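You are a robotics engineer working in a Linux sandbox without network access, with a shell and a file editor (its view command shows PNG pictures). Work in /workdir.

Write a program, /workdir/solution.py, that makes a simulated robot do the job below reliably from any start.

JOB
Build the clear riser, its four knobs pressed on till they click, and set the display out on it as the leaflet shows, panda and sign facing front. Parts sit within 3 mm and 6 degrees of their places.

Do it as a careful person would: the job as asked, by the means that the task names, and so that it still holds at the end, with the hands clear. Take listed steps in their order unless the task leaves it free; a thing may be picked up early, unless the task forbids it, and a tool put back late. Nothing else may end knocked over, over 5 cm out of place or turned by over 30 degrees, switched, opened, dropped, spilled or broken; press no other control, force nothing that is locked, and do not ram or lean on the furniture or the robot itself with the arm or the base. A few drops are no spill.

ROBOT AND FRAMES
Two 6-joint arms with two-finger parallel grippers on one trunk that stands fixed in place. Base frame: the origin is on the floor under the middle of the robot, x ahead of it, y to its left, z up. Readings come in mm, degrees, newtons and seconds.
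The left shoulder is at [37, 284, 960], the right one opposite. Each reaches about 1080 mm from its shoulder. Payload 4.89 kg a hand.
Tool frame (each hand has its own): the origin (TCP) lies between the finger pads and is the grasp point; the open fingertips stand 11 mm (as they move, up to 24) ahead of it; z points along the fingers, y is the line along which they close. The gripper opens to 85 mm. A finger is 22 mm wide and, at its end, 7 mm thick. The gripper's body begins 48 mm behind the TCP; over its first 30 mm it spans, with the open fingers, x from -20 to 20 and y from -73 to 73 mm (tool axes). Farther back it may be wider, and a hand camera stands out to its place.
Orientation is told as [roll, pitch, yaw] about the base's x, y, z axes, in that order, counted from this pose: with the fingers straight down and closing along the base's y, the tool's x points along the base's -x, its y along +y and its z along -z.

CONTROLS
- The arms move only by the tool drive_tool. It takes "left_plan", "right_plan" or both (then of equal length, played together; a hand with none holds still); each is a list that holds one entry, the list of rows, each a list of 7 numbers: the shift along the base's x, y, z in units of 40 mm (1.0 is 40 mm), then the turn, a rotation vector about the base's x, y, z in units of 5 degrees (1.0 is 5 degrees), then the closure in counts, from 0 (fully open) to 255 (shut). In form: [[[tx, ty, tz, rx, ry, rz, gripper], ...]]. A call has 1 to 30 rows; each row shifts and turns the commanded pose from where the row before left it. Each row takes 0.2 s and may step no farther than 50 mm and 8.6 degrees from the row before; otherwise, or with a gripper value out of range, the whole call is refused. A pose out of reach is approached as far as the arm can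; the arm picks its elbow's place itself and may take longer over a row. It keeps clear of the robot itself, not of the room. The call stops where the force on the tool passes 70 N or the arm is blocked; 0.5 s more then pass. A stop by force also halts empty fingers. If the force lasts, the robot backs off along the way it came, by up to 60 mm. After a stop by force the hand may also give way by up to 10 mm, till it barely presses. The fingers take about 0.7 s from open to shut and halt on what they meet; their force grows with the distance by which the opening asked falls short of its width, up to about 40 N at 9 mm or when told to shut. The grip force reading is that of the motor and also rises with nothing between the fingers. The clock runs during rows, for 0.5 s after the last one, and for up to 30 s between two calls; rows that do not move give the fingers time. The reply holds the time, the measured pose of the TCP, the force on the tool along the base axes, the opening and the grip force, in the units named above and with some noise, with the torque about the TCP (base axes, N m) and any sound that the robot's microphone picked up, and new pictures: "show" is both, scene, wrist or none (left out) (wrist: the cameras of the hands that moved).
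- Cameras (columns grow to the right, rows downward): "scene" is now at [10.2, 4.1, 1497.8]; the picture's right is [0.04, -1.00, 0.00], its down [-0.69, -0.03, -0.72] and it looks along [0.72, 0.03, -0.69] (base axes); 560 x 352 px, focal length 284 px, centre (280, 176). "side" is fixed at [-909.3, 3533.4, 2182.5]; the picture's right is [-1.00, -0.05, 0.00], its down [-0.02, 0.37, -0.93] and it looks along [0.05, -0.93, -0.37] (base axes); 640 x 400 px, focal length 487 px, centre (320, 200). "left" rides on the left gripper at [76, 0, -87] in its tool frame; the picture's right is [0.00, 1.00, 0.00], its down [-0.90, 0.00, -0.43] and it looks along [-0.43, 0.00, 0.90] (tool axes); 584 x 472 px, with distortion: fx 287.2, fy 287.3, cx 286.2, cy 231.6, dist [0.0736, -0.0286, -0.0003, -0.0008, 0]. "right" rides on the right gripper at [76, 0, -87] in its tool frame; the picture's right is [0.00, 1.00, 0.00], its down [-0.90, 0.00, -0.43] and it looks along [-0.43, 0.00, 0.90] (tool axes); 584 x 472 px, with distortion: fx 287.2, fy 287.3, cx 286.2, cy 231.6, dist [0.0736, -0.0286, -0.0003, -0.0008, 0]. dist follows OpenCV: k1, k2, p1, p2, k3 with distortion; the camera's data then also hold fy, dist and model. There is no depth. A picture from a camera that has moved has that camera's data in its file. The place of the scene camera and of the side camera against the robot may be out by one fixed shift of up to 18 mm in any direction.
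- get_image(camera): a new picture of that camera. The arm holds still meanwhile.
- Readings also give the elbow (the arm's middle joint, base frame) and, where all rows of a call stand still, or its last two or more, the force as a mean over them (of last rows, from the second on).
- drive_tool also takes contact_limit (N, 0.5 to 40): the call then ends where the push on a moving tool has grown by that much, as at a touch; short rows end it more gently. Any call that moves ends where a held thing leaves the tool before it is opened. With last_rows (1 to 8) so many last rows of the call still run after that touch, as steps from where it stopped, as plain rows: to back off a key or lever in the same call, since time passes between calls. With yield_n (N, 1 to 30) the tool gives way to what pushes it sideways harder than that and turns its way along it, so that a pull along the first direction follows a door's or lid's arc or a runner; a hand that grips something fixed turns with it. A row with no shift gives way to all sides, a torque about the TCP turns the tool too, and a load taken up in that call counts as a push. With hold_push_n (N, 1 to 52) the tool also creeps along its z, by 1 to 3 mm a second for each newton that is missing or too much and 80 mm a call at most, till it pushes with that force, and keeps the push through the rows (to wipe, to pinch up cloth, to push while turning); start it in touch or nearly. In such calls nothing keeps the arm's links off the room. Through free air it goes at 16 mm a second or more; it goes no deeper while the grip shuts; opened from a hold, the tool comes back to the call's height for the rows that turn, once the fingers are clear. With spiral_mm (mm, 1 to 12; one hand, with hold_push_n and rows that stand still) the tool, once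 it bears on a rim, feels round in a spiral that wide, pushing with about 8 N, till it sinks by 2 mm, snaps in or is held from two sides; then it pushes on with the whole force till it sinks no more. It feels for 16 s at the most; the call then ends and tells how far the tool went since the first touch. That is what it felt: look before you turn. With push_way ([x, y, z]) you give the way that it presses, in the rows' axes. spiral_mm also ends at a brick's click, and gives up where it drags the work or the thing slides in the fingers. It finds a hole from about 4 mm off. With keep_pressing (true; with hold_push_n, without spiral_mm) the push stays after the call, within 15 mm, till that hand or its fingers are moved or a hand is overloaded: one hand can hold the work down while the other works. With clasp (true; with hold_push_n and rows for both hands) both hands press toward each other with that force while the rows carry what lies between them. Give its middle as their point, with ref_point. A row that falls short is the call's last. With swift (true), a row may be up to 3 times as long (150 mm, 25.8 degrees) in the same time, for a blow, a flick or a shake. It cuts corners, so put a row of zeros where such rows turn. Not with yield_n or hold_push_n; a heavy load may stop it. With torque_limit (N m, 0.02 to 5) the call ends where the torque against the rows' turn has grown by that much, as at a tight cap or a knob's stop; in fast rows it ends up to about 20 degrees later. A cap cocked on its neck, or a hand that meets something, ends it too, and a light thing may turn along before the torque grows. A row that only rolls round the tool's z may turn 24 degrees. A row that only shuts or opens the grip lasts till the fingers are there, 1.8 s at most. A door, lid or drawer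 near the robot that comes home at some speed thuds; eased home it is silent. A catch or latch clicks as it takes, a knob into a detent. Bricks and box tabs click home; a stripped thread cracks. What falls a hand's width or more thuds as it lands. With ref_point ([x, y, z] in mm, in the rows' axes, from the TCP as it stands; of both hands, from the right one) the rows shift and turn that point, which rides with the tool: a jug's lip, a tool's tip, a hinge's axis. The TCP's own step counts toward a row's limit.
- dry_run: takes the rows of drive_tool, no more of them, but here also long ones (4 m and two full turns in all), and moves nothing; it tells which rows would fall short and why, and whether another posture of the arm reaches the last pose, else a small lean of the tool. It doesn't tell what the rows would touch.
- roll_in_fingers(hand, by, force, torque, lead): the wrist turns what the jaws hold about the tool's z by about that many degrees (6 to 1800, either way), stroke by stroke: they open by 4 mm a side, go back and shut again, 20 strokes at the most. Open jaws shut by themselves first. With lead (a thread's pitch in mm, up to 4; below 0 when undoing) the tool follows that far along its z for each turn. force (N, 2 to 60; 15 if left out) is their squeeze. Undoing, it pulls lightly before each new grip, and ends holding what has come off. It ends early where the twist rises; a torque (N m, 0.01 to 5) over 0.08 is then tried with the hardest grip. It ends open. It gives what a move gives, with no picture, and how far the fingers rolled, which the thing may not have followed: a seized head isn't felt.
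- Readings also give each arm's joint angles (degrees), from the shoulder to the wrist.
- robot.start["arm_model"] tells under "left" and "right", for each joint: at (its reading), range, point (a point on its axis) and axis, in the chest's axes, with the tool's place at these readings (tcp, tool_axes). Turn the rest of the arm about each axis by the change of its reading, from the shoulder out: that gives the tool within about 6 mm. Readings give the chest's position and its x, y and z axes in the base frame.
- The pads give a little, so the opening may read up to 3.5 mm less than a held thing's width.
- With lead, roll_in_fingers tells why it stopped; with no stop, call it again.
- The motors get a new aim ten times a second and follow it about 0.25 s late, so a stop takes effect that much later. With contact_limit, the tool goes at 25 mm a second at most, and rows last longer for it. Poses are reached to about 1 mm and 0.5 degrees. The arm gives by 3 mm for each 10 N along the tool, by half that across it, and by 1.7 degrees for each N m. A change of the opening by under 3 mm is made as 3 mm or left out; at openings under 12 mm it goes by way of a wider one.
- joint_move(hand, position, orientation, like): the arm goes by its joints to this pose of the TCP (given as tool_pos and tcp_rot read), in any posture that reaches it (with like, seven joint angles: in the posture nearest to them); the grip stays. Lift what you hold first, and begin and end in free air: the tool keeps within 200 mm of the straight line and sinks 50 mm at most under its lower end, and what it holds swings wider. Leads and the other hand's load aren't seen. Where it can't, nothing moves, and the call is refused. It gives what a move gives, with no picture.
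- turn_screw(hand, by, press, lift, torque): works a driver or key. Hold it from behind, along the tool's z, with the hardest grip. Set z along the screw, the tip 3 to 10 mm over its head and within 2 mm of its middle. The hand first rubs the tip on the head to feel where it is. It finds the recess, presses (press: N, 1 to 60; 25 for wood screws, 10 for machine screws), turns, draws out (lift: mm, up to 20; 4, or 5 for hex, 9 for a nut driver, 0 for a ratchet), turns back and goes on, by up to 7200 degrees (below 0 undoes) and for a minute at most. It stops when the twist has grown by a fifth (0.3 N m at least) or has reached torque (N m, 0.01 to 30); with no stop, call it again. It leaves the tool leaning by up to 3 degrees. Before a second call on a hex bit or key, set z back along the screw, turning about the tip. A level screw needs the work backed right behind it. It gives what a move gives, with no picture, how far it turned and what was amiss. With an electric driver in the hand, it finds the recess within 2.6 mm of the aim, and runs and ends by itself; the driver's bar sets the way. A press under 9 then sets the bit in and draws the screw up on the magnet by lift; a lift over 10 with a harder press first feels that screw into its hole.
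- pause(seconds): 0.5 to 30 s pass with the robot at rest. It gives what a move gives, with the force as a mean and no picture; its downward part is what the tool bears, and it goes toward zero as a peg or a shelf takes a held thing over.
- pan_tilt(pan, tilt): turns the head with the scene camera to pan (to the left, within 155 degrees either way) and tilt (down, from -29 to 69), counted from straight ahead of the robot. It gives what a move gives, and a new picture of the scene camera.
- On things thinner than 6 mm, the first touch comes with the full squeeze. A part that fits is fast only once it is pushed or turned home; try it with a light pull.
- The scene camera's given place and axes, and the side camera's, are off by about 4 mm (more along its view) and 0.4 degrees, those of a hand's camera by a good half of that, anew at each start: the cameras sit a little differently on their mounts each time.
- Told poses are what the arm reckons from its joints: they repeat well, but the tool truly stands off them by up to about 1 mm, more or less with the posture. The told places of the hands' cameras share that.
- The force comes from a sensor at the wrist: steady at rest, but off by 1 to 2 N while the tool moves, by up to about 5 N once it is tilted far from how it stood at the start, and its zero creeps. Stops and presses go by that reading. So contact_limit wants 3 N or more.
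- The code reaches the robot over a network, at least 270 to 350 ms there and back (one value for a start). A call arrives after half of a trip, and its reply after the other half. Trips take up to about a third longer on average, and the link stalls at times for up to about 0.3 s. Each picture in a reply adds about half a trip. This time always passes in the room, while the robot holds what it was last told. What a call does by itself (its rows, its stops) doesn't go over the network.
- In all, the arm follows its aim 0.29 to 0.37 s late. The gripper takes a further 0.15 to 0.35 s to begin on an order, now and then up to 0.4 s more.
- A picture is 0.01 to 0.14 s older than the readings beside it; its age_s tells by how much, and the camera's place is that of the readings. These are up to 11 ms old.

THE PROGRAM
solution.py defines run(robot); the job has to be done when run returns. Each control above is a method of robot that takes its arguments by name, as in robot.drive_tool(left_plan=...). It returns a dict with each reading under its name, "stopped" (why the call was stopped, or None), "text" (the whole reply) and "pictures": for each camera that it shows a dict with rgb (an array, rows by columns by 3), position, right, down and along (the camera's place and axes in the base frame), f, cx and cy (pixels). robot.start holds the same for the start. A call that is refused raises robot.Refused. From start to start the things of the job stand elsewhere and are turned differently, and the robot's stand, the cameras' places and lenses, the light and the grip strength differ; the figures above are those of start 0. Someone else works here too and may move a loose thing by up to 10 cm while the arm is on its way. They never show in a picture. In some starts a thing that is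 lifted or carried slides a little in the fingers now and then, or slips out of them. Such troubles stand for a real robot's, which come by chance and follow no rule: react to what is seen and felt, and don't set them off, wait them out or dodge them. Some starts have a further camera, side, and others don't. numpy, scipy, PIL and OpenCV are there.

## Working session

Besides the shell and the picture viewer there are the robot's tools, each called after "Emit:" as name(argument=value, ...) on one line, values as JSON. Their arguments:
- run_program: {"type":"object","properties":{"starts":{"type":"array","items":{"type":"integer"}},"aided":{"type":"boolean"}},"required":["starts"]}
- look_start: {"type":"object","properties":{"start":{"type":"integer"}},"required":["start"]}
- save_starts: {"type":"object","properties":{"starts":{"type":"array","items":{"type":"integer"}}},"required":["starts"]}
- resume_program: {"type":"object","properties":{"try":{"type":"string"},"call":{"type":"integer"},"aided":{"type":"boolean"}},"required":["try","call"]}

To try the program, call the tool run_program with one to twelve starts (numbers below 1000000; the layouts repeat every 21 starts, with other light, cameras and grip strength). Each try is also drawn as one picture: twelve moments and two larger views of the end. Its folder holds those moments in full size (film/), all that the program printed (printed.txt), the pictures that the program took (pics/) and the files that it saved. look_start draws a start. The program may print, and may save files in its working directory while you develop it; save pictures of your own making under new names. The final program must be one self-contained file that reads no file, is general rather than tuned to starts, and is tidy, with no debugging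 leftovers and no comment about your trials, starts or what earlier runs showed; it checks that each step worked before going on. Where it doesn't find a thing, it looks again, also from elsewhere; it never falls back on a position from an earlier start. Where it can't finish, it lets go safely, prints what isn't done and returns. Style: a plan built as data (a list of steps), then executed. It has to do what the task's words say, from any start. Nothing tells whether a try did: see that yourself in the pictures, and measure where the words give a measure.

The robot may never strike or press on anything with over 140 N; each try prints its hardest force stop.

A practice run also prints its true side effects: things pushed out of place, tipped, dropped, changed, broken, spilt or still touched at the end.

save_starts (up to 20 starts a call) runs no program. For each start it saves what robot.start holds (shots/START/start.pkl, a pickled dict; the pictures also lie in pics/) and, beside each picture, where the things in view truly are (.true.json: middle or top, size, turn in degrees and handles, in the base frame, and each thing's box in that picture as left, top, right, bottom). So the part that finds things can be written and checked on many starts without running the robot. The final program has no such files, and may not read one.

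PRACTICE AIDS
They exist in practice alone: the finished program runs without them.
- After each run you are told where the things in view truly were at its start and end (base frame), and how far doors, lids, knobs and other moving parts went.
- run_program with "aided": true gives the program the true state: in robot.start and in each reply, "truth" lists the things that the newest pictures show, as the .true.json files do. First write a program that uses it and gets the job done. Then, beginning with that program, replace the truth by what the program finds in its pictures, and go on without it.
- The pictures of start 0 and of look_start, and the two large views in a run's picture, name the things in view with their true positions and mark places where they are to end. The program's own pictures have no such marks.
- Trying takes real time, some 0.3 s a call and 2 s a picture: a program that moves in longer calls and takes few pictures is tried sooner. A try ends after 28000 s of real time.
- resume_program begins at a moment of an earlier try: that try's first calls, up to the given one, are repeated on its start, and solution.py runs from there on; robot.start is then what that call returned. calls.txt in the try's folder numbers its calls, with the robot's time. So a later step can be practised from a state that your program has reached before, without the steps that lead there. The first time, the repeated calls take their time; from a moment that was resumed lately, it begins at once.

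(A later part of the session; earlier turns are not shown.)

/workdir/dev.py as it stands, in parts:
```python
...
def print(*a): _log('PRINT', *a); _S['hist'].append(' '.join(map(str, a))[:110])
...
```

```bash
cd /workdir && cat src/c_vision.py
```

```text
# -------------------------------------------------------------------------------------- vision

# Ranges of hue, saturation and value, in a picture balanced so that the table is (1, 1, 1).
COLOURS = {
    "table": ((-60, 300), (0, 0.14), (0.4, 1.7)),
    "wood": ((22, 37), (0.33, 0.8), (0.25, 1.9)),
    "yellow": ((38, 58), (0.4, 1), (0.5, 9)),
    "orange": ((9, 27), (0.55, 1), (0.5, 9)),
    "blue": ((205, 238), (0.28, 1), (0.25, 9)),
    "green": ((140, 200), (0.14, 1), (0.08, 0.9)),
    "red": ((-14, 12), (0.4, 1), (0.15, 1.4)),
    "foil": ((105, 153), (0.55, 1), (0.1, 9)),
    "lawn": ((58, 110), (0.3, 1), (0.12, 1.3)),
    "purple": ((-75, 20), (0.13, 0.6), (0.15, 1.1)),
    "brass": ((34, 60), (0.45, 1), (0.15, 9)),
    "rim": ((18, 42), (0.25, 1), (0.5, 9)),
    "paper": ((25, 70), (0.055, 0.32), (0.5, 9)),
    "label": ((25, 60), (0.15, 0.62), (0.4, 9)),
    "glare": ((-60, 300), (0, 0.2), (1.5, 9)),
    "black": ((-60, 300), (0, 1), (0, 0.4)),
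    "gleam": ((-60, 300), (0, 0.4), (0.8, 9)),
    "line": ((-60, 300), (0, 0.5), (0.5, 9)),
}
BITS = {name: 1 << i for i, name in enumerate(COLOURS)}
HIDDEN = 1 << len(COLOURS)


def bits_of(part):
    return sum(BITS[name] for name in part.colour.split())


def square(size):
    return np.ones((size, size), np.uint8)


def backdrop(image, size):
    """The image without its bright streaks and specks that are narrower than so many pixels."""
    return cv2.morphologyEx(image, cv2.MORPH_OPEN, square(size))


@dataclass
class Lens:
    """Corrections to a hand camera: shift (3), turn (3), focal length in percent; table colour."""
    error: np.ndarray = field(default_factory=lambda: np.zeros(7))
    grey: np.ndarray = None


class View:
    """One picture of a hand camera, with the pose of the tool that took it."""

    def __init__(self, picture, lens, tool, opening):
        self.picture, self.lens, self.tool, self.opening = picture, lens, tool, opening
        self.rgb = cv2.GaussianBlur(picture["rgb"].astype(np.float32), (0, 0), 0.7)
        self.size = np.array(self.rgb.shape[1::-1])
        left, _, right = np.linalg.svd([picture[axis] for axis in ("right", "down", "along")])
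        self.told = frame(picture["position"], (left @ right).T)
        self.correct()

    def correct(self):
        self.camera = nudged(self.told, self.lens.error[:6])
        self.eye = place_of(self.camera)

    def project(self, points):
        """Pixel positions of points; those behind the camera land far outside the picture."""
        picture, local = self.picture, (points - self.eye) @ self.camera[:3, :3]
        x, y = (local[..., i] / np.maximum(local[..., 2], 1) for i in (0, 1))
        k1, k2, p1, p2, k3 = picture["dist"]
        r = np.minimum(x * x + y * y, 2)
        gain, zoom = 1 + r * (k1 + r * (k2 + r * k3)), 1 + self.lens.error[6] / 100
        u = (x * gain + 2 * p1 * x * y + p2 * (r + 2 * x * x)) * picture["f"] * zoom
        v = (y * gain + 2 * p2 * x * y + p1 * (r + 2 * y * y)) * picture["fy"] * zoom
        return np.stack([u + picture["cx"] - 0.5, v + picture["cy"] - 0.5], -1)

    def lookup(self, image, pixels):
        """The nearest pixels' values; what lies outside gets the value of the border."""
        index = np.clip(pixels + 0.5, 0, self.size - 1).astype(np.int32)
        return image[index[..., 1], index[..., 0]]

    def cover(self, mask, pose, part):
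        points = apply(pose, part.points)
        points = points[(points - self.eye) @ self.camera[:3, 2] > 10]
        if len(points):
            corners = self.project(points).round().astype(np.int32)
            cv2.fillConvexPoly(mask, cv2.convexHull(corners), 1)

    @cached_property
    def own_hand(self):
        mask = np.zeros(self.rgb.shape[:2], np.uint8)
        mask[[0, -1]] = mask[:, [0, -1]] = 1
        for part in finger_parts(self.opening) + [PALM]:
            self.cover(mask, self.tool, part)
        return mask

    def hidden(self, others=(), thing=None):
        """The pixels that show the hand, or other things that may hide the thing or pass for it."""
        mask = self.own_hand.copy()
        for other in others:
            hides = {"solid": True, "print": True, "line": other.rides_on(thing),
                     "support": thing and thing.shape.radius > 90 and not thing.rides_on(other)}
            for part in other.shape.parts:
                if hides.get(part.role):
                    self.cover(mask, other.pose, part)
        return cv2.dilate(mask, square(5)) > 0

    def behind(self, other, thing):
        """Whether a small thing stands wholly beyond another one."""
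        far, near = (length(apply(item.pose, item.shape.points)[:, :2] - self.eye[:2])
                     for item in (other, thing))
        return other.kind in PORTABLE and far.min() > near.max()

    @cached_property
    def colours(self):
        """For each pixel, the bits of all the colours that it might be."""
        balanced = (self.rgb / self.lens.grey).astype(np.float32)
        hue, saturation, value = cv2.split(cv2.cvtColor(balanced, cv2.COLOR_RGB2HSV))
        grey = balanced.mean(-1)
        also = {"line": grey > 1.1 * backdrop(grey, 7) + 0.02,
                "gleam": grey > 1.3 * backdrop(grey, 13),
                "rim": saturation > backdrop(saturation, 13) + 0.17}
        bits = np.zeros(hue.shape, np.int32)
        for name, (hues, saturations, values) in COLOURS.items():
            match = ((hue - hues[0]) % 360 <= hues[1] - hues[0]) & also.get(name, True)
            match &= (saturation >= saturations[0]) & (saturation <= saturations[1])
            match &= (value >= values[0]) & (value <= values[1])
            if name in also:
                match = cv2.dilate(match.astype(np.uint8), square(9 if name == "gleam" else 3)) > 0
            bits[match] |= BITS[name]
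        return bits


def table_grid(spacing):
    """Points on the part of the table plane that the arms reach."""
    x, y = np.meshgrid(np.arange(520, 1160, spacing), np.arange(-700, 780, spacing), indexing="ij")
    return np.stack([x, y, np.full(x.shape, TABLE)], -1)


def balance(views):
    """The colour of the table, which fills most of these views of one camera."""
    points = table_grid(10)[10:-12, 30:-30].reshape(-1, 3)
    seen = np.vstack([view.lookup(view.rgb, pixels)[~view.lookup(view.hidden(), pixels)]
                      for view in views for pixels in [view.project(points)]])
    grey = np.median(seen[seen.min(1) > 0.7 * seen.max(1)], axis=0)
    for _ in range(3):
        grey = np.median(seen[(seen / grey).min(1) > 0.88 * (seen / grey).max(1)], axis=0)
    return grey


def table_outline(views):
    """The four corners of the stretch of table top that the views show."""
    points = table_grid(3)
    votes = sum(np.where(view.lookup(view.colours, pixels) & BITS["table"], 1, -1)
                * ~view.lookup(view.hidden(), pixels)
                for view in views for pixels in [view.project(points)])
    bare = backdrop((votes > 0).astype(np.uint8), 7)
    _, labels, stats, _ = cv2.connectedComponentsWithStats(bare)
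    top = points[labels == 1 + stats[1:, cv2.CC_STAT_AREA].argmax()]
    return cv2.boxPoints(cv2.minAreaRect(top[:, :2].astype(np.float32)))


def sky():
    """Directions spread evenly over the upper half of a sphere."""
    height, angle = (np.arange(130) + 0.5) / 130, np.arange(130) * np.pi * (3 - 5 ** 0.5)
    return np.c_[np.c_[np.cos(angle), np.sin(angle)] * np.sqrt(1 - height ** 2)[:, None], height]


SKY = sky()


@cache
def template(shape, rest):
    """The shape resting on level ground: its pose, sample points on its surface and on rings
    around it, their colours, which are on the surface, and their weights from each direction."""
    pose = shape.resting(rest)
    points, normals, bits = shape.samples
    body = apply(pose, shape.points)
    corners = body[ConvexHull(body[:, :2]).vertices] * (1, 1, 0)
    ring = trace(corners, length(corners - np.roll(corners, 1, 0)).sum() / 40)
    outward = np.cross(np.roll(ring, -1, 0) - np.roll(ring, 1, 0), Z)
    ring += outward / length(outward)[:, None] * (5 + shape.radius / 25)
    ring = np.vstack([ring, ring + min(body[:, 2].max(), 90) * Z]) if shape.solids else ring[:0]
    ways = SKY @ pose[:3, :3]
    weights, ring_weights = (ways @ normals.T).clip(min=0), np.ones((len(ways), len(ring)))
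    for part in shape.solids:
        weights *= ~part.crossed(points, ways[:, None], 0, 1e3)
        ring_weights *= ~part.crossed(apply(inverse(pose), ring), ways[:, None], -1e3, 1e3)
    return (pose, np.vstack([apply(pose, points), ring]),
            np.r_[bits, np.full(len(ring), bits_of(shape.parts[0]))],
            np.arange(len(points) + len(ring)) < len(points), np.c_[weights, ring_weights])


class Matcher:
    """Tells how well the colours in some views agree with a shape at rest on given spots.

    The surface has to show its colours, and the rings around it other ones."""

    def __init__(self, thing, views, others, rest):
        self.shape, self.views = thing.shape, views
        self.rest, *self.samples, self.weights = template(thing.shape, rest)
        self.images = [np.where(view.hidden(others, thing), HIDDEN, view.colours) for view in views]

    def tally(self, poses, stride=1):
        """Summed over the views: how much is in sight and how much of that disagrees,
        each for the surface and for the rings."""
        points, bits, surface = (column[::stride] for column in self.samples)
        world = apply(poses, points).astype(np.float32)
        middle = apply(poses, [points.mean(0)])[..., 0, :]
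        groups = np.c_[surface, ~surface] / len(points)
        sight, wrong = np.zeros((2,) + poses.shape[:-2] + (2,))
        for view, image in zip(self.views, self.images):
            way = np.einsum("...i,...ij->...j", view.eye - middle, poses[..., :3, :3])
            found = view.lookup(image, view.project(world))
            weight = self.weights[:, ::stride][(way @ SKY.T).argmax(-1)] * (found != HIDDEN)
            sight += weight @ groups
            wrong += (weight * ((found & bits > 0) != surface)) @ groups
        return sight, wrong

    def score(self, poses, stride=1):
        sight, wrong = self.tally(poses, stride)
        return 0.6 * sight[..., 0] - wrong[..., 0] - wrong[..., 1]

    def likeness(self, pose, least=0.01):
        """The share of the surface that agrees, less what the rings speak against it;
        0 if too little is in sight."""
        sight, wrong = self.tally(pose)
        return 1 - (wrong[0] + wrong[1]) / sight[0] if sight[0] > least else 0

    def coverage(self, spot):
        """How well the shape's silhouettes and the patches of its colour coincide, from 0 to 1."""
        main, counts = self.shape.parts[0], np.zeros(3)
        for view, image in zip(self.views, self.images):
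            drawn = np.zeros(image.shape, np.uint8)
            view.cover(drawn, spot @ self.rest, main)
            patch = cv2.dilate(np.uint8(image & bits_of(main) > 0), square(3))
            window = (cv2.dilate(drawn, square(15)) > 0) & (image != HIDDEN)
            counts += np.bincount((drawn + patch)[window], minlength=3)
        return counts[2] / max(counts[1:].sum(), 1)

    def climb(self, pose, step, turn):
        """The best pose nearby on the same level."""
        while step > 0.4:
            dx, dy, yaw = grid([0, -step, step], [0, -step, step], np.unique([0, -turn, turn]))
            poses = np.vstack([pose[None], pose @ level(dx, dy, 0, yaw)])
            best = self.score(poses).round(9).argmax()
            pose = poses[best]
            if best == 0:
                step, turn = step / 2, turn / 2
        return pose

    def search(self, spots, allowed, step):
        """The best pose, at any yaw, on a grid of spots; None if the colour is nowhere."""
        main = self.shape.parts[0]
        height = apply(self.rest, main.points)[:, 2].mean()
        hits = sum(view.lookup(image, view.project(spots + height * Z)) & bits_of(main) > 0
                   for view, image in zip(self.views, self.images))
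        hits = cv2.GaussianBlur(hits * allowed * 1.0, (0, 0), self.shape.radius / step / 2.5)
        likely = allowed & (hits > 0.15 * hits.max())
        spots = spots[likely][np.argsort(-hits[likely])[:2000]]
        if len(spots) == 0:
            return None
        repeat = self.shape.repeat if abs(self.rest[2, 2]) > 0.99 else 360
        turn = min(np.degrees(step / self.shape.radius) * 1.5, 20) if repeat > 15 else 0
        poses = frame(spots)[:, None] @ about(Z, np.arange(0, repeat, turn or repeat))
        poses = poses.reshape(-1, 4, 4)
        for stride, keep in ((13, 4000), (3, 300), (1, 4)):
            scores = np.concatenate([self.score(poses[i:i + 5000], stride)
                                     for i in range(0, len(poses), 5000)])
            poses = poses[np.argsort(-scores)[:keep]]
        return max((self.climb(pose, step / 2, turn / 2) for pose in poses), key=self.score)


def contour(view, things):
    """Points on the outlines of the things as the view sees them, the outlines' normals in the
    picture, and which of the points are on printed lines."""
    found = []
    for thing in things:
        eye = apply(inverse(thing.pose), [view.eye])[0]
        for part in thing.shape.parts:
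            if part.role in ("clear", "floor"):
                continue
            first, second = part.silhouette(eye)
            ray = (first + second) / 2 - eye
            spans = view.picture["f"] * length(np.cross(second - first, ray)) / length(ray) ** 2
            edge, share = spread_over(spans, np.clip(spans.sum() / 150, 2.5, 8))
            way = (second - first)[edge]
            points = first[edge] + share * way
            found.append((apply(thing.pose, points),
                          apply(thing.pose, points + way / length(way)[:, None]),
                          np.full(len(points), part.role == "line")))
    points, onward, is_line = (np.concatenate(column) for column in zip(*found))
    seen = np.ones(len(points), bool)
    for thing in things:
        local = apply(inverse(thing.pose), np.vstack([view.eye, points]))
        for solid in thing.shape.solids:
            seen &= ~solid.crossed(local[0], local[1:] - local[0], 0, 1)
    way = view.project(onward[seen]) - view.project(points[seen])
    return points[seen], way[:, ::-1] * (1, -1) / (length(way)[:, None] + 1e-9), is_line[seen]


def edges(view, things, hidden, reach):
    """Outline points of the things, the pixels of the edges found near them, and their normals."""
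    points, across, is_line = contour(view, things)
    pixels = view.project(points)
    offsets = np.arange(-reach - 4, reach + 4.01, 0.25)
    probes = (pixels[:, None] + offsets[:, None] * across[:, None]).astype(np.float32)
    profile = cv2.remap(view.rgb, probes[..., 0], probes[..., 1], cv2.INTER_CUBIC)

    def at(shift):
        return profile[:, 16 + shift:len(offsets) - 16 + shift]

    ridge = np.minimum(length(at(0) - at(-14)), length(at(0) - at(14)))
    ridge *= at(0)[..., 0] > at(-14)[..., 0] / 2 + at(14)[..., 0] / 2
    strength = np.where(is_line[:, None], ridge, length(at(3) - at(-3)))
    sharp = np.where(is_line[:, None], length(2 * at(0) - at(-9) - at(9)), strength)
    rows, last = np.arange(len(points)), strength.shape[1] - 3
    peak = (strength * (1 - 0.3 * (offsets[16:-16] / reach) ** 2)).argmax(1).clip(2, last)
    for _ in range(4):
        peak = (peak + np.argmax([sharp[rows, peak + i] for i in (-1, 0, 1)], 0) - 1).clip(2, last)
    low, middle, high = (sharp[rows, peak + i] for i in (-2, 0, 2))
    bend = np.minimum(low - 2 * middle + high, -1e-6)
    shift = offsets[16:-16][peak] + np.clip(0.25 * (low - high) / bend, -0.3, 0.3)
    found = pixels + shift[:, None] * across
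    good = (strength[rows, peak] > 6) & (abs(shift) < reach - 0.6)
    good &= ~view.lookup(hidden, pixels) & ~view.lookup(hidden, found)
    return points[good], found[good], across[good]


def misfit(view, points, found, across):
    return ((view.project(points) - found) * across).sum(-1)


def refine(things, views, others, spread, reaches=(5, 3, 2, 2)):
    """Move the first thing, which bears the rest, so that all outlines meet the edges in the views.

    `spread` tells how far it may be off along and about the base's axes; 0 holds that motion
    fixed. Returns how many outline points then lie on an edge, and what share that is of those
    in sight."""
    spread = np.array(spread, float)
    free = spread > 0
    masks = [view.hidden([other for other in others if not view.behind(other, things[0])], things[0])
             for view in views]
    start, middle = things[0].pose, things[0].centre

    def motion(values):
        change = np.zeros(6)
        change[free] = values * spread[free]
        return nudged(frame(), change, middle)

    values = np.zeros(free.sum())
    for reach in reaches:
        sightings = [edges(view, things, mask, reach) for view, mask in zip(views, masks)]
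        undo = inverse(motion(values))

        def residuals(trial):
            moved = motion(trial) @ undo
            return np.concatenate([misfit(view, apply(moved, points), *rest)
                                   for view, (points, *rest) in zip(views, sightings)])

        values = least_squares(lambda trial: np.r_[residuals(trial), trial * reach / 4], values,
                               loss="cauchy", f_scale=reach / 4, max_nfev=12).x
        things[0].pose = motion(values) @ start
    agreeing = (abs(residuals(values)) < 0.8).sum()
    in_sight = sum((~view.lookup(mask, view.project(contour(view, things)[0]))).sum()
                   for view, mask in zip(views, masks))
    return agreeing, agreeing / max(in_sight, 1)


def best_fit(thing, starts, views, others, least=0.5, spread=(3, 3, 4, 3, 3, 3)):
    """Refine a thing from several starts; it takes the best pose if that fits well enough."""
    expected, fits = thing.pose, []
    for thing.pose in starts:
        fits.append((*refine([thing], views, others, spread, (8, 5, 3, 2)), thing.pose))
    _, share, pose = max(fits, key=lambda fit: fit[0])
    thing.pose = pose if share > least else expected
    return share > least


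def read_sign(sign, view):
    """Of the four poses in which the sign has the same outline, take the one that its lettering
    tells: the headline is at the top of its front, and its foot and its back are plain."""
    def lettered(low, high):
        x, z = grid(np.arange(-25, 25), np.arange(low, high))
        pixels = view.project(apply(sign.pose, np.c_[x, np.full(len(x), -2), z]))
        dark, light = np.percentile(view.lookup(view.rgb, pixels)[:, 1], (25, 92))
        return light > 1.5 * dark

    if apply(inverse(sign.pose), [view.eye])[0, 1] > 0:
        sign.pose = sign.pose @ about(Z, 180)
    if not lettered(44, 53):
        turn = (0, 180, 0) if lettered(30, 40) else (0, 0, 180)
        sign.pose = nudged(sign.pose, [0, 0, 0, *turn], sign.shape.middle)


def read_post(post, views, others):
    """Fit a lying post by its gleam, for it mirrors the table and its outline hardly shows. Its
    peg is the end that gleams farther beyond the shoulder. Tells whether it is a post at all."""
    sights = [np.float32(~view.hidden(others, post)) for view in views]
    shades = [np.log(view.rgb[..., 2] + 8) for view in views]       # in blue, wood is dark
    gleams = [cv2.GaussianBlur((shade - backdrop(shade, 25) - 0.3) * sight, (0, 0), 2)
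              for shade, sight in zip(shades, sights)]

    def seen(images, poses, points):
        pixels = [view.project(apply(poses, points)).T[::-1] for view in views]
        return np.array([map_coordinates(*pair, order=1).T for pair in zip(images, pixels)])

    def shine(poses, along=np.linspace(-53, 53, 23), most=np.inf):
        line = np.c_[np.where(abs(along) < 42, -3.7, -1.8), 0 * along, along]
        return seen(gleams, poses, line).clip(max=most).mean((0, 2))

    def steps(poses, radius, along):
        angles, out = np.radians(np.arange(-45, 46, 10)), 0.8 * np.sign(along) * Z
        arc = np.c_[-radius * np.cos(angles), radius * np.sin(angles), 0 * angles + along]
        fall = seen(shades, poses, arc - out) - seen(shades, poses, arc + out)
        return fall * seen(sights, poses, arc)

    # These poses lie in the middle of its barrel, with z along it and -x upward.
    # The underside of each half has to bear on something.
    middle = frame(55.5 * Z)
    halves = [np.array([(7.5 if z < 43 else 3.6, 0, end * z, 0) for z in range(0, 55, 3)])
              for end in (-1, 1)]
    pose, ground = post.pose @ middle, Relief(others)
    for count, step in ((7, 2), (3, 0.7)):
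        span = np.arange(-count, count + 1) * step
        side, turn, up, tilt = grid(span, span, 1.5 * span, 1.5 * span)
        poses = pose @ level(-up, side, 0) @ turned(np.c_[turn, tilt, 0 * up])
        unrest = sum(abs(ground.overlap(poses, half, 0)) for half in halves)
        pose = poses[(shine(poses) - 0.012 * unrest - 0.002 * abs(tilt_of(poses) - 90)).argmax()]
    poses = pose @ level(0, 0, np.arange(-30, 30, 0.1))
    inside, beyond = np.r_[-54:-44, 45:55], np.r_[-63:-57, 58:64]
    best = (shine(poses, inside, 0.1) - shine(poses, beyond, 0.1)).argmax()
    poses = poses[max(best - 50, 0):best + 50]
    tips = sum(steps(poses, 3.6, end).clip(min=0).mean((0, 2)) for end in (-55.5, 55.5))
    shoulders = sum(abs(steps(poses, 7.5, end)).mean((0, 2)) for end in (-42.5, 42.5))
    shoulders *= abs(np.arange(len(poses)) - tips.argmax()) < 18
    pose = poses[shoulders.argmax()] @ about(X, 180 * (tips.argmax() < shoulders.argmax()))
    post.pose = pose @ inverse(middle)
    return min(tips.max(), shoulders.max()) > 0.12 and shine(pose[None])[0] > 0.1


def calibrate(deck, views, others):
    """Fit the errors of one camera, and the deck's pose, to the deck's outlines in its views.
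    Returns how many points of the outlines then lie on an edge."""
    start, lens = deck.pose, views[0].lens
    spread = np.array([30, 30, 10, 2, 2, 2, 0.3, 0.3, 0.3, 0.7])
    values = np.r_[0, 0, 0, lens.error] / spread

    def adopt(trial):
        (x, y, yaw), lens.error = np.split(trial * spread, [3])
        deck.pose = start @ level(x, y, 0, yaw)
        for view in views:
            view.correct()

    for reach in (9, 6, 4, 2.5, 2):
        sightings = [edges(view, [deck], view.hidden(others), reach) for view in views]
        undo = inverse(deck.pose)

        def residuals(trial):
            adopt(trial)
            return np.concatenate([misfit(view, apply(deck.pose @ undo, points), *rest)
                                   for view, (points, *rest) in zip(views, sightings)]
                                  + [trial * reach / 8] * 8)

        values = least_squares(residuals, values, loss="cauchy", f_scale=reach / 5, max_nfev=25).x
        adopt(values)
    return (abs(residuals(values)) < 0.5).sum()
```

```bash
cd /workdir && awk 'length>100{print FILENAME":"FNR": "length}' src/*.py; python -m pyflakes --version 2>/dev/null; python - <<'E'
import re,glob
s='\n'.join(open(f).read() for f in sorted(glob.glob('src/[a-z]_*.py')))
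names=set(re.findall(r'def (\w+)',s))|set(re.findall(r'^([A-Z_]+) =',s,re.M))|set(re.findall(r'self\.(\w+)',s))
print([n for n in names if len(re.findall(r'\b'+n+r'\b',s))<2])
E
cat dev.py
```

```text
src/b_shapes.py:57: 101
src/b_shapes.py:64: 104
src/b_shapes.py:224: 105
src/c_vision.py:340: 101
src/d_space.py:60: 102
src/d_space.py:161: 101
src/f_scene.py:76: 101
src/f_scene.py:85: 101
src/f_scene.py:88: 104
src/f_scene.py:106: 101
src/f_scene.py:110: 103
src/f_scene.py:145: 103
src/g_job.py:182: 103
src/g_job.py:368: 103
src/g_job.py:449: 101
['run']


# ======================= development hook (not part of the final program)
import pickle as _pk, time as _time, traceback as _tb, builtins as _bi, os as _os
np.set_printoptions(precision=1, suppress=True, linewidth=220)
_LOG = open('log.txt', 'w'); _S = dict(n=0, t=0, pic=0, job=None, truth=[], hist=[])
def _log(*a): _bi.print('%6.1f' % _S['t'], *a, file=_LOG, flush=True)
def print(*a): _log('PRINT', *a); _S['hist'].append(' '.join(map(str, a))[:110])
_NAMES = {'sign in holder': 'sign', 'holder': 'rest', 'rack': 'block'}
def _err(thing):
    c = [o for o in _S['truth'] if _NAMES.get(thing.kind, thing.kind).split()[-1] in o['name']]
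    if thing.kind != 'rack': c = [o for o in c if 'block' not in o['name'] and ('rest' not in o['name']) == (thing.kind != 'holder')]
    if not c: return 'no truth'
    m = apply(thing.pose, [thing.shape.middle if thing.kind != 'sign in holder' else (0, 0, 36)])[0]
    o = min(c, key=lambda o: length(o['centre'] - m)); r = thing.shape.repeat
    return 'err %s yaw %.1f tilt %.1f/%s' % (m - o['centre'], ((yaw_of(thing.pose) - o['yaw'] + r / 2) % r - r / 2) * (r > 15), tilt_of(thing.pose), o.get('tilt'))
class _Spy:
    def __init__(s, r): s.r = r; s.start = r.start
    def __getattr__(s, name):
        def call(**kw):
            _S['n'] += 1
            if _S['n'] > _S.get('budget', 1100): raise RuntimeError('call budget')
            rep = getattr(s.r, name)(**kw)
            _S['t'] = rep.get('t', _S['t'])
            if name == 'get_image': _S['truth'] = rep.get('truth') or []
            elif name == 'drive_tool':
                h = 'left' if 'left_plan' in kw else 'right'; rows = np.array(kw[h + '_plan'][0])
                extra = [l for l in rep['text'].split('\n') if not l.startswith(('t:', 'left', 'right', 'chest', 'head'))]
                _log('  #%d' % _S['n'], h[0], len(rows), 'd', rows[:, :3].sum(0) * 40, 'g', int(rows[0, 6]), {k: v for k, v in kw.items() if 'plan' not in k and k != 'push_way'} or '',
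                     '->', rep[h + '_tool_pos'], 'F', rep[h + '_contact_force'], 'w', rep[h + '_grip_width'], rep[h + '_grasp_force'], ' | '.join(extra).replace('the force on the tool changed by as much as was asked; the commanded pose now lies on the row\'s line, as far along as the tool got', 'TOUCH').replace(' (left hand)', '').replace(' (right hand)', '')[:300])
            return rep
        return call
def _wrap(cls, name, after=None, before=None):
    f = getattr(cls, name)
    def g(*a, **k):
        t0 = _time.process_time()
        if before: before(*a, **k)
        r = f(*a, **k)
        if after: after(r, _time.process_time() - t0, *a, **k)
        return r
    setattr(cls, name, g)
def _state():
    j = _S['job']
    return [(t.kind, t.pose, j.scene.things.index(t.on) if t.on else None, t.rest, t.lost, (t.rim, t.measured, [(_ix(s.base), s.place, s.rim) for s in t.seats])) for t in j.scene.things]
def _ix(t): return _S['job'].scene.things.index(t) if t else None
def _looked(v, dt, hand):
    import sys
    _S['pic'] += 1; j = _S['job']; fr = sys._getframe(2); tag = fr.f_code.co_name
    while tag in ('view_from', 'look_around', 'glance') or '<' in tag: fr = fr.f_back; tag = fr.f_code.co_name
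    name = 'p%03d_%s_%s' % (_S['pic'], tag, hand.name[0]); _log('  look', name, ('held ' + _err(hand.held)) if hand.held else '')
    p = dict(v.picture); p['rgb'] = cv2.imencode('.png', p['rgb'])[1]
    _pk.dump(dict(picture=p, tool=hand.tool, opening=hand.opening, error=hand.lens.error, grey=hand.lens.grey, truth=_S['truth'], things=_state(), step=_S.get('step'), call=_S['n'],
                  sides=j.scene.sides if j.scene else None, held=j.scene.things.index(hand.held) if hand.held else None, grasp=hand.grasp, asked=hand.asked,
                  lenses={h.name[0]: (h.lens.error, h.lens.grey) for h in j.hands.values()}, placed={k: j.scene.things.index(t) for k, t in j.placed.items()},
                  handle=hand.handle and vars(hand.handle), clicked=[_ix(t) for t in j.clicked]), open(name + '.pkl', 'wb'))
_wrap(Hand, 'look', _looked)
_wrap(Matcher, 'likeness', lambda r, dt, m, *a: _S.update(like=r))
_wrap(Scene, 'sharpen', lambda r, dt, *a: _S.setdefault('fits', []).append(r))
_wrap(Scene, 'confirm', lambda r, dt, s, t, v: _log('  confirm', t.kind, r, 'n %d share %.2f like %.2f' % (*max(_S['fits'], key=lambda f: f[0]), _S.get('like', 0)), place_of(t.pose), '%.1f' % yaw_of(t.pose), _err(t)), lambda *a: _S.update(fits=[]))
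_wrap(Scene, 'identify', lambda r, dt, s, t, *a: _log('  identify', t.kind, r, t.rest, place_of(t.pose), '%.1f' % yaw_of(t.pose), _err(t), '%.1fs' % dt))
_wrap(Scene, 'discover', lambda r, dt, s, t, *a, **k: _log('  discover', t.kind, r, t.rest, 'like %.2f' % _S.get('like', 0), place_of(t.pose), '%.1f' % yaw_of(t.pose), _err(t) if len(a) > 1 else '', '%.1fs' % dt))
_refine = refine
def refine(things, views, others, spread, *a):
    p0 = things[0].pose; r = _refine(things, views, others, spread, *a)
    if spread[2]: _log('  refine', things[0].kind, 'n %d share %.2f' % r, 'change', place_of(things[0].pose) - place_of(p0), Rotation.from_matrix(things[0].pose[:3, :3] @ p0[:3, :3].T).as_rotvec(degrees=True), _err(things[0]))
    return r
def _planned(m, dt, j, t, goal, start=None):
    f = lambda T: 'lean %.0f roll %.0f spare %.0f' % (tilt_of(T @ DOWN), posture(m.side, T)[1], posture(m.side, T)[0])
    m and start is None and _log("  plan", t.kind, t.rest, place_of(t.pose), '->', place_of(goal), '%s c%.1f w%.0f o%.0f | %s | %s' % ('LR'[m.side < 0], m.cost, m.handle.width, m.opening, f(t.pose @ m.grasp), f(goal @ m.spin @ m.grasp)) if m else None, '%.1fs' % dt)
_wrap(Job, 'plan', _planned)
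_wrap(Job, 'attempt', None, lambda j, s: (_S.update(job=j, step=s.title), _log('STEP', s.title, 'call', _S['n'])))
_calibrate = calibrate
def calibrate(*a):
    r = _calibrate(*a); _log('  calibrated %d' % r, np.round(a[1][0].lens.error, 2).tolist(), place_of(a[0].pose), '%.2f' % yaw_of(a[0].pose)); return r
_run = run
def run(robot):
    try: _run(_Spy(robot))
    except Exception: _log(_tb.format_exc()); _bi.print(_tb.format_exc()[-160:])
    _log('END cpu %.0f' % _time.process_time(), 'calls', _S['n'], 'pics', _S['pic'])
    _pk.dump(_state(), open('end.pkl', 'wb')); _bi.print(len(_S['hist']) - 1, 'setbacks;', _S['hist'][-1:])
def _grade(T):
    get = lambda n: [o for o in T if n in o['name'] and 'block' not in o['name'] and 'rest' not in o['name']]
    pl = get('plinth')[0]; P = level(*pl['centre'][:2], 0, pl['yaw']); loc = lambda o: apply(inverse(P), [o['centre']])[0]
    d = lambda k: (MARKS[k][0], MARKS[k][1] + 35.5)
    want = [('post', (*a, 803), None) for a in POST_HOLES] + [('tin', (*a, 776.8), None) for a in SOCKETS.values()] + [('knob', (*a, 859), None) for a in POST_HOLES]
    pairs = [(np.array(w[:2]), min(get(n), key=lambda o: length(loc(o) - w))['centre'][:2]) for n, w, _ in want[:7] if get(n)]
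    pairs = [(a, b) for a, b in pairs if length(apply(P, [(*a, 0)])[0, :2] - b) < 5]
    if len(pairs) > 2:
        f = least_squares(lambda v: np.concatenate([apply(P @ level(v[0], v[1], 0, v[2]), [(*a, 0)])[0, :2] - b for a, b in pairs] + [v * .2]), np.zeros(3)).x; P = P @ level(f[0], f[1], 0, f[2])
    want += [('sign', (*SLOT, 790), 360), ('deck', (0, 35.5, 860), 360), ('tub', (*d('green tub'), 894), 180), ('tub', (*d('red tub'), 894), 180), ('panda', (*d('panda'), 890), 360), ('dish', (*d('dish'), 860), 180)]
    want += [('truffle', (d('dish')[0], d('dish')[1] + y, 863.8), None) for y in (29, 0, -29)]; out = []
    for n, w, rep in want:
        if not get(n): out.append(n + ' unseen'); continue
        o = min(get(n), key=lambda o: length(loc(o) - w)); e = loc(o) - w; y = ((o['yaw'] - yaw_of(P) + rep / 2) % rep - rep / 2) if rep else 0
        bad = length(e) > 3 or abs(y) > 6 or o.get('tilt', 0) > 6
        if bad or length(e) > 1.8 or abs(y) > 3: out.append('%s%s %s y%.0f t%s' % ('BAD ' * int(bad), n, e.round(1).tolist() if length(e) < 15 else 'far', y, o.get('tilt', 0)))
    return '; '.join(out) or 'all within 1.8'
_run2 = run
def run(robot):
    _run2(robot)
    T = robot.get_image(camera='scene').get('truth')
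    if T: _pk.dump(T, open('endtruth.pkl', 'wb')); _log('PRINT GRADE', _grade(T))
```

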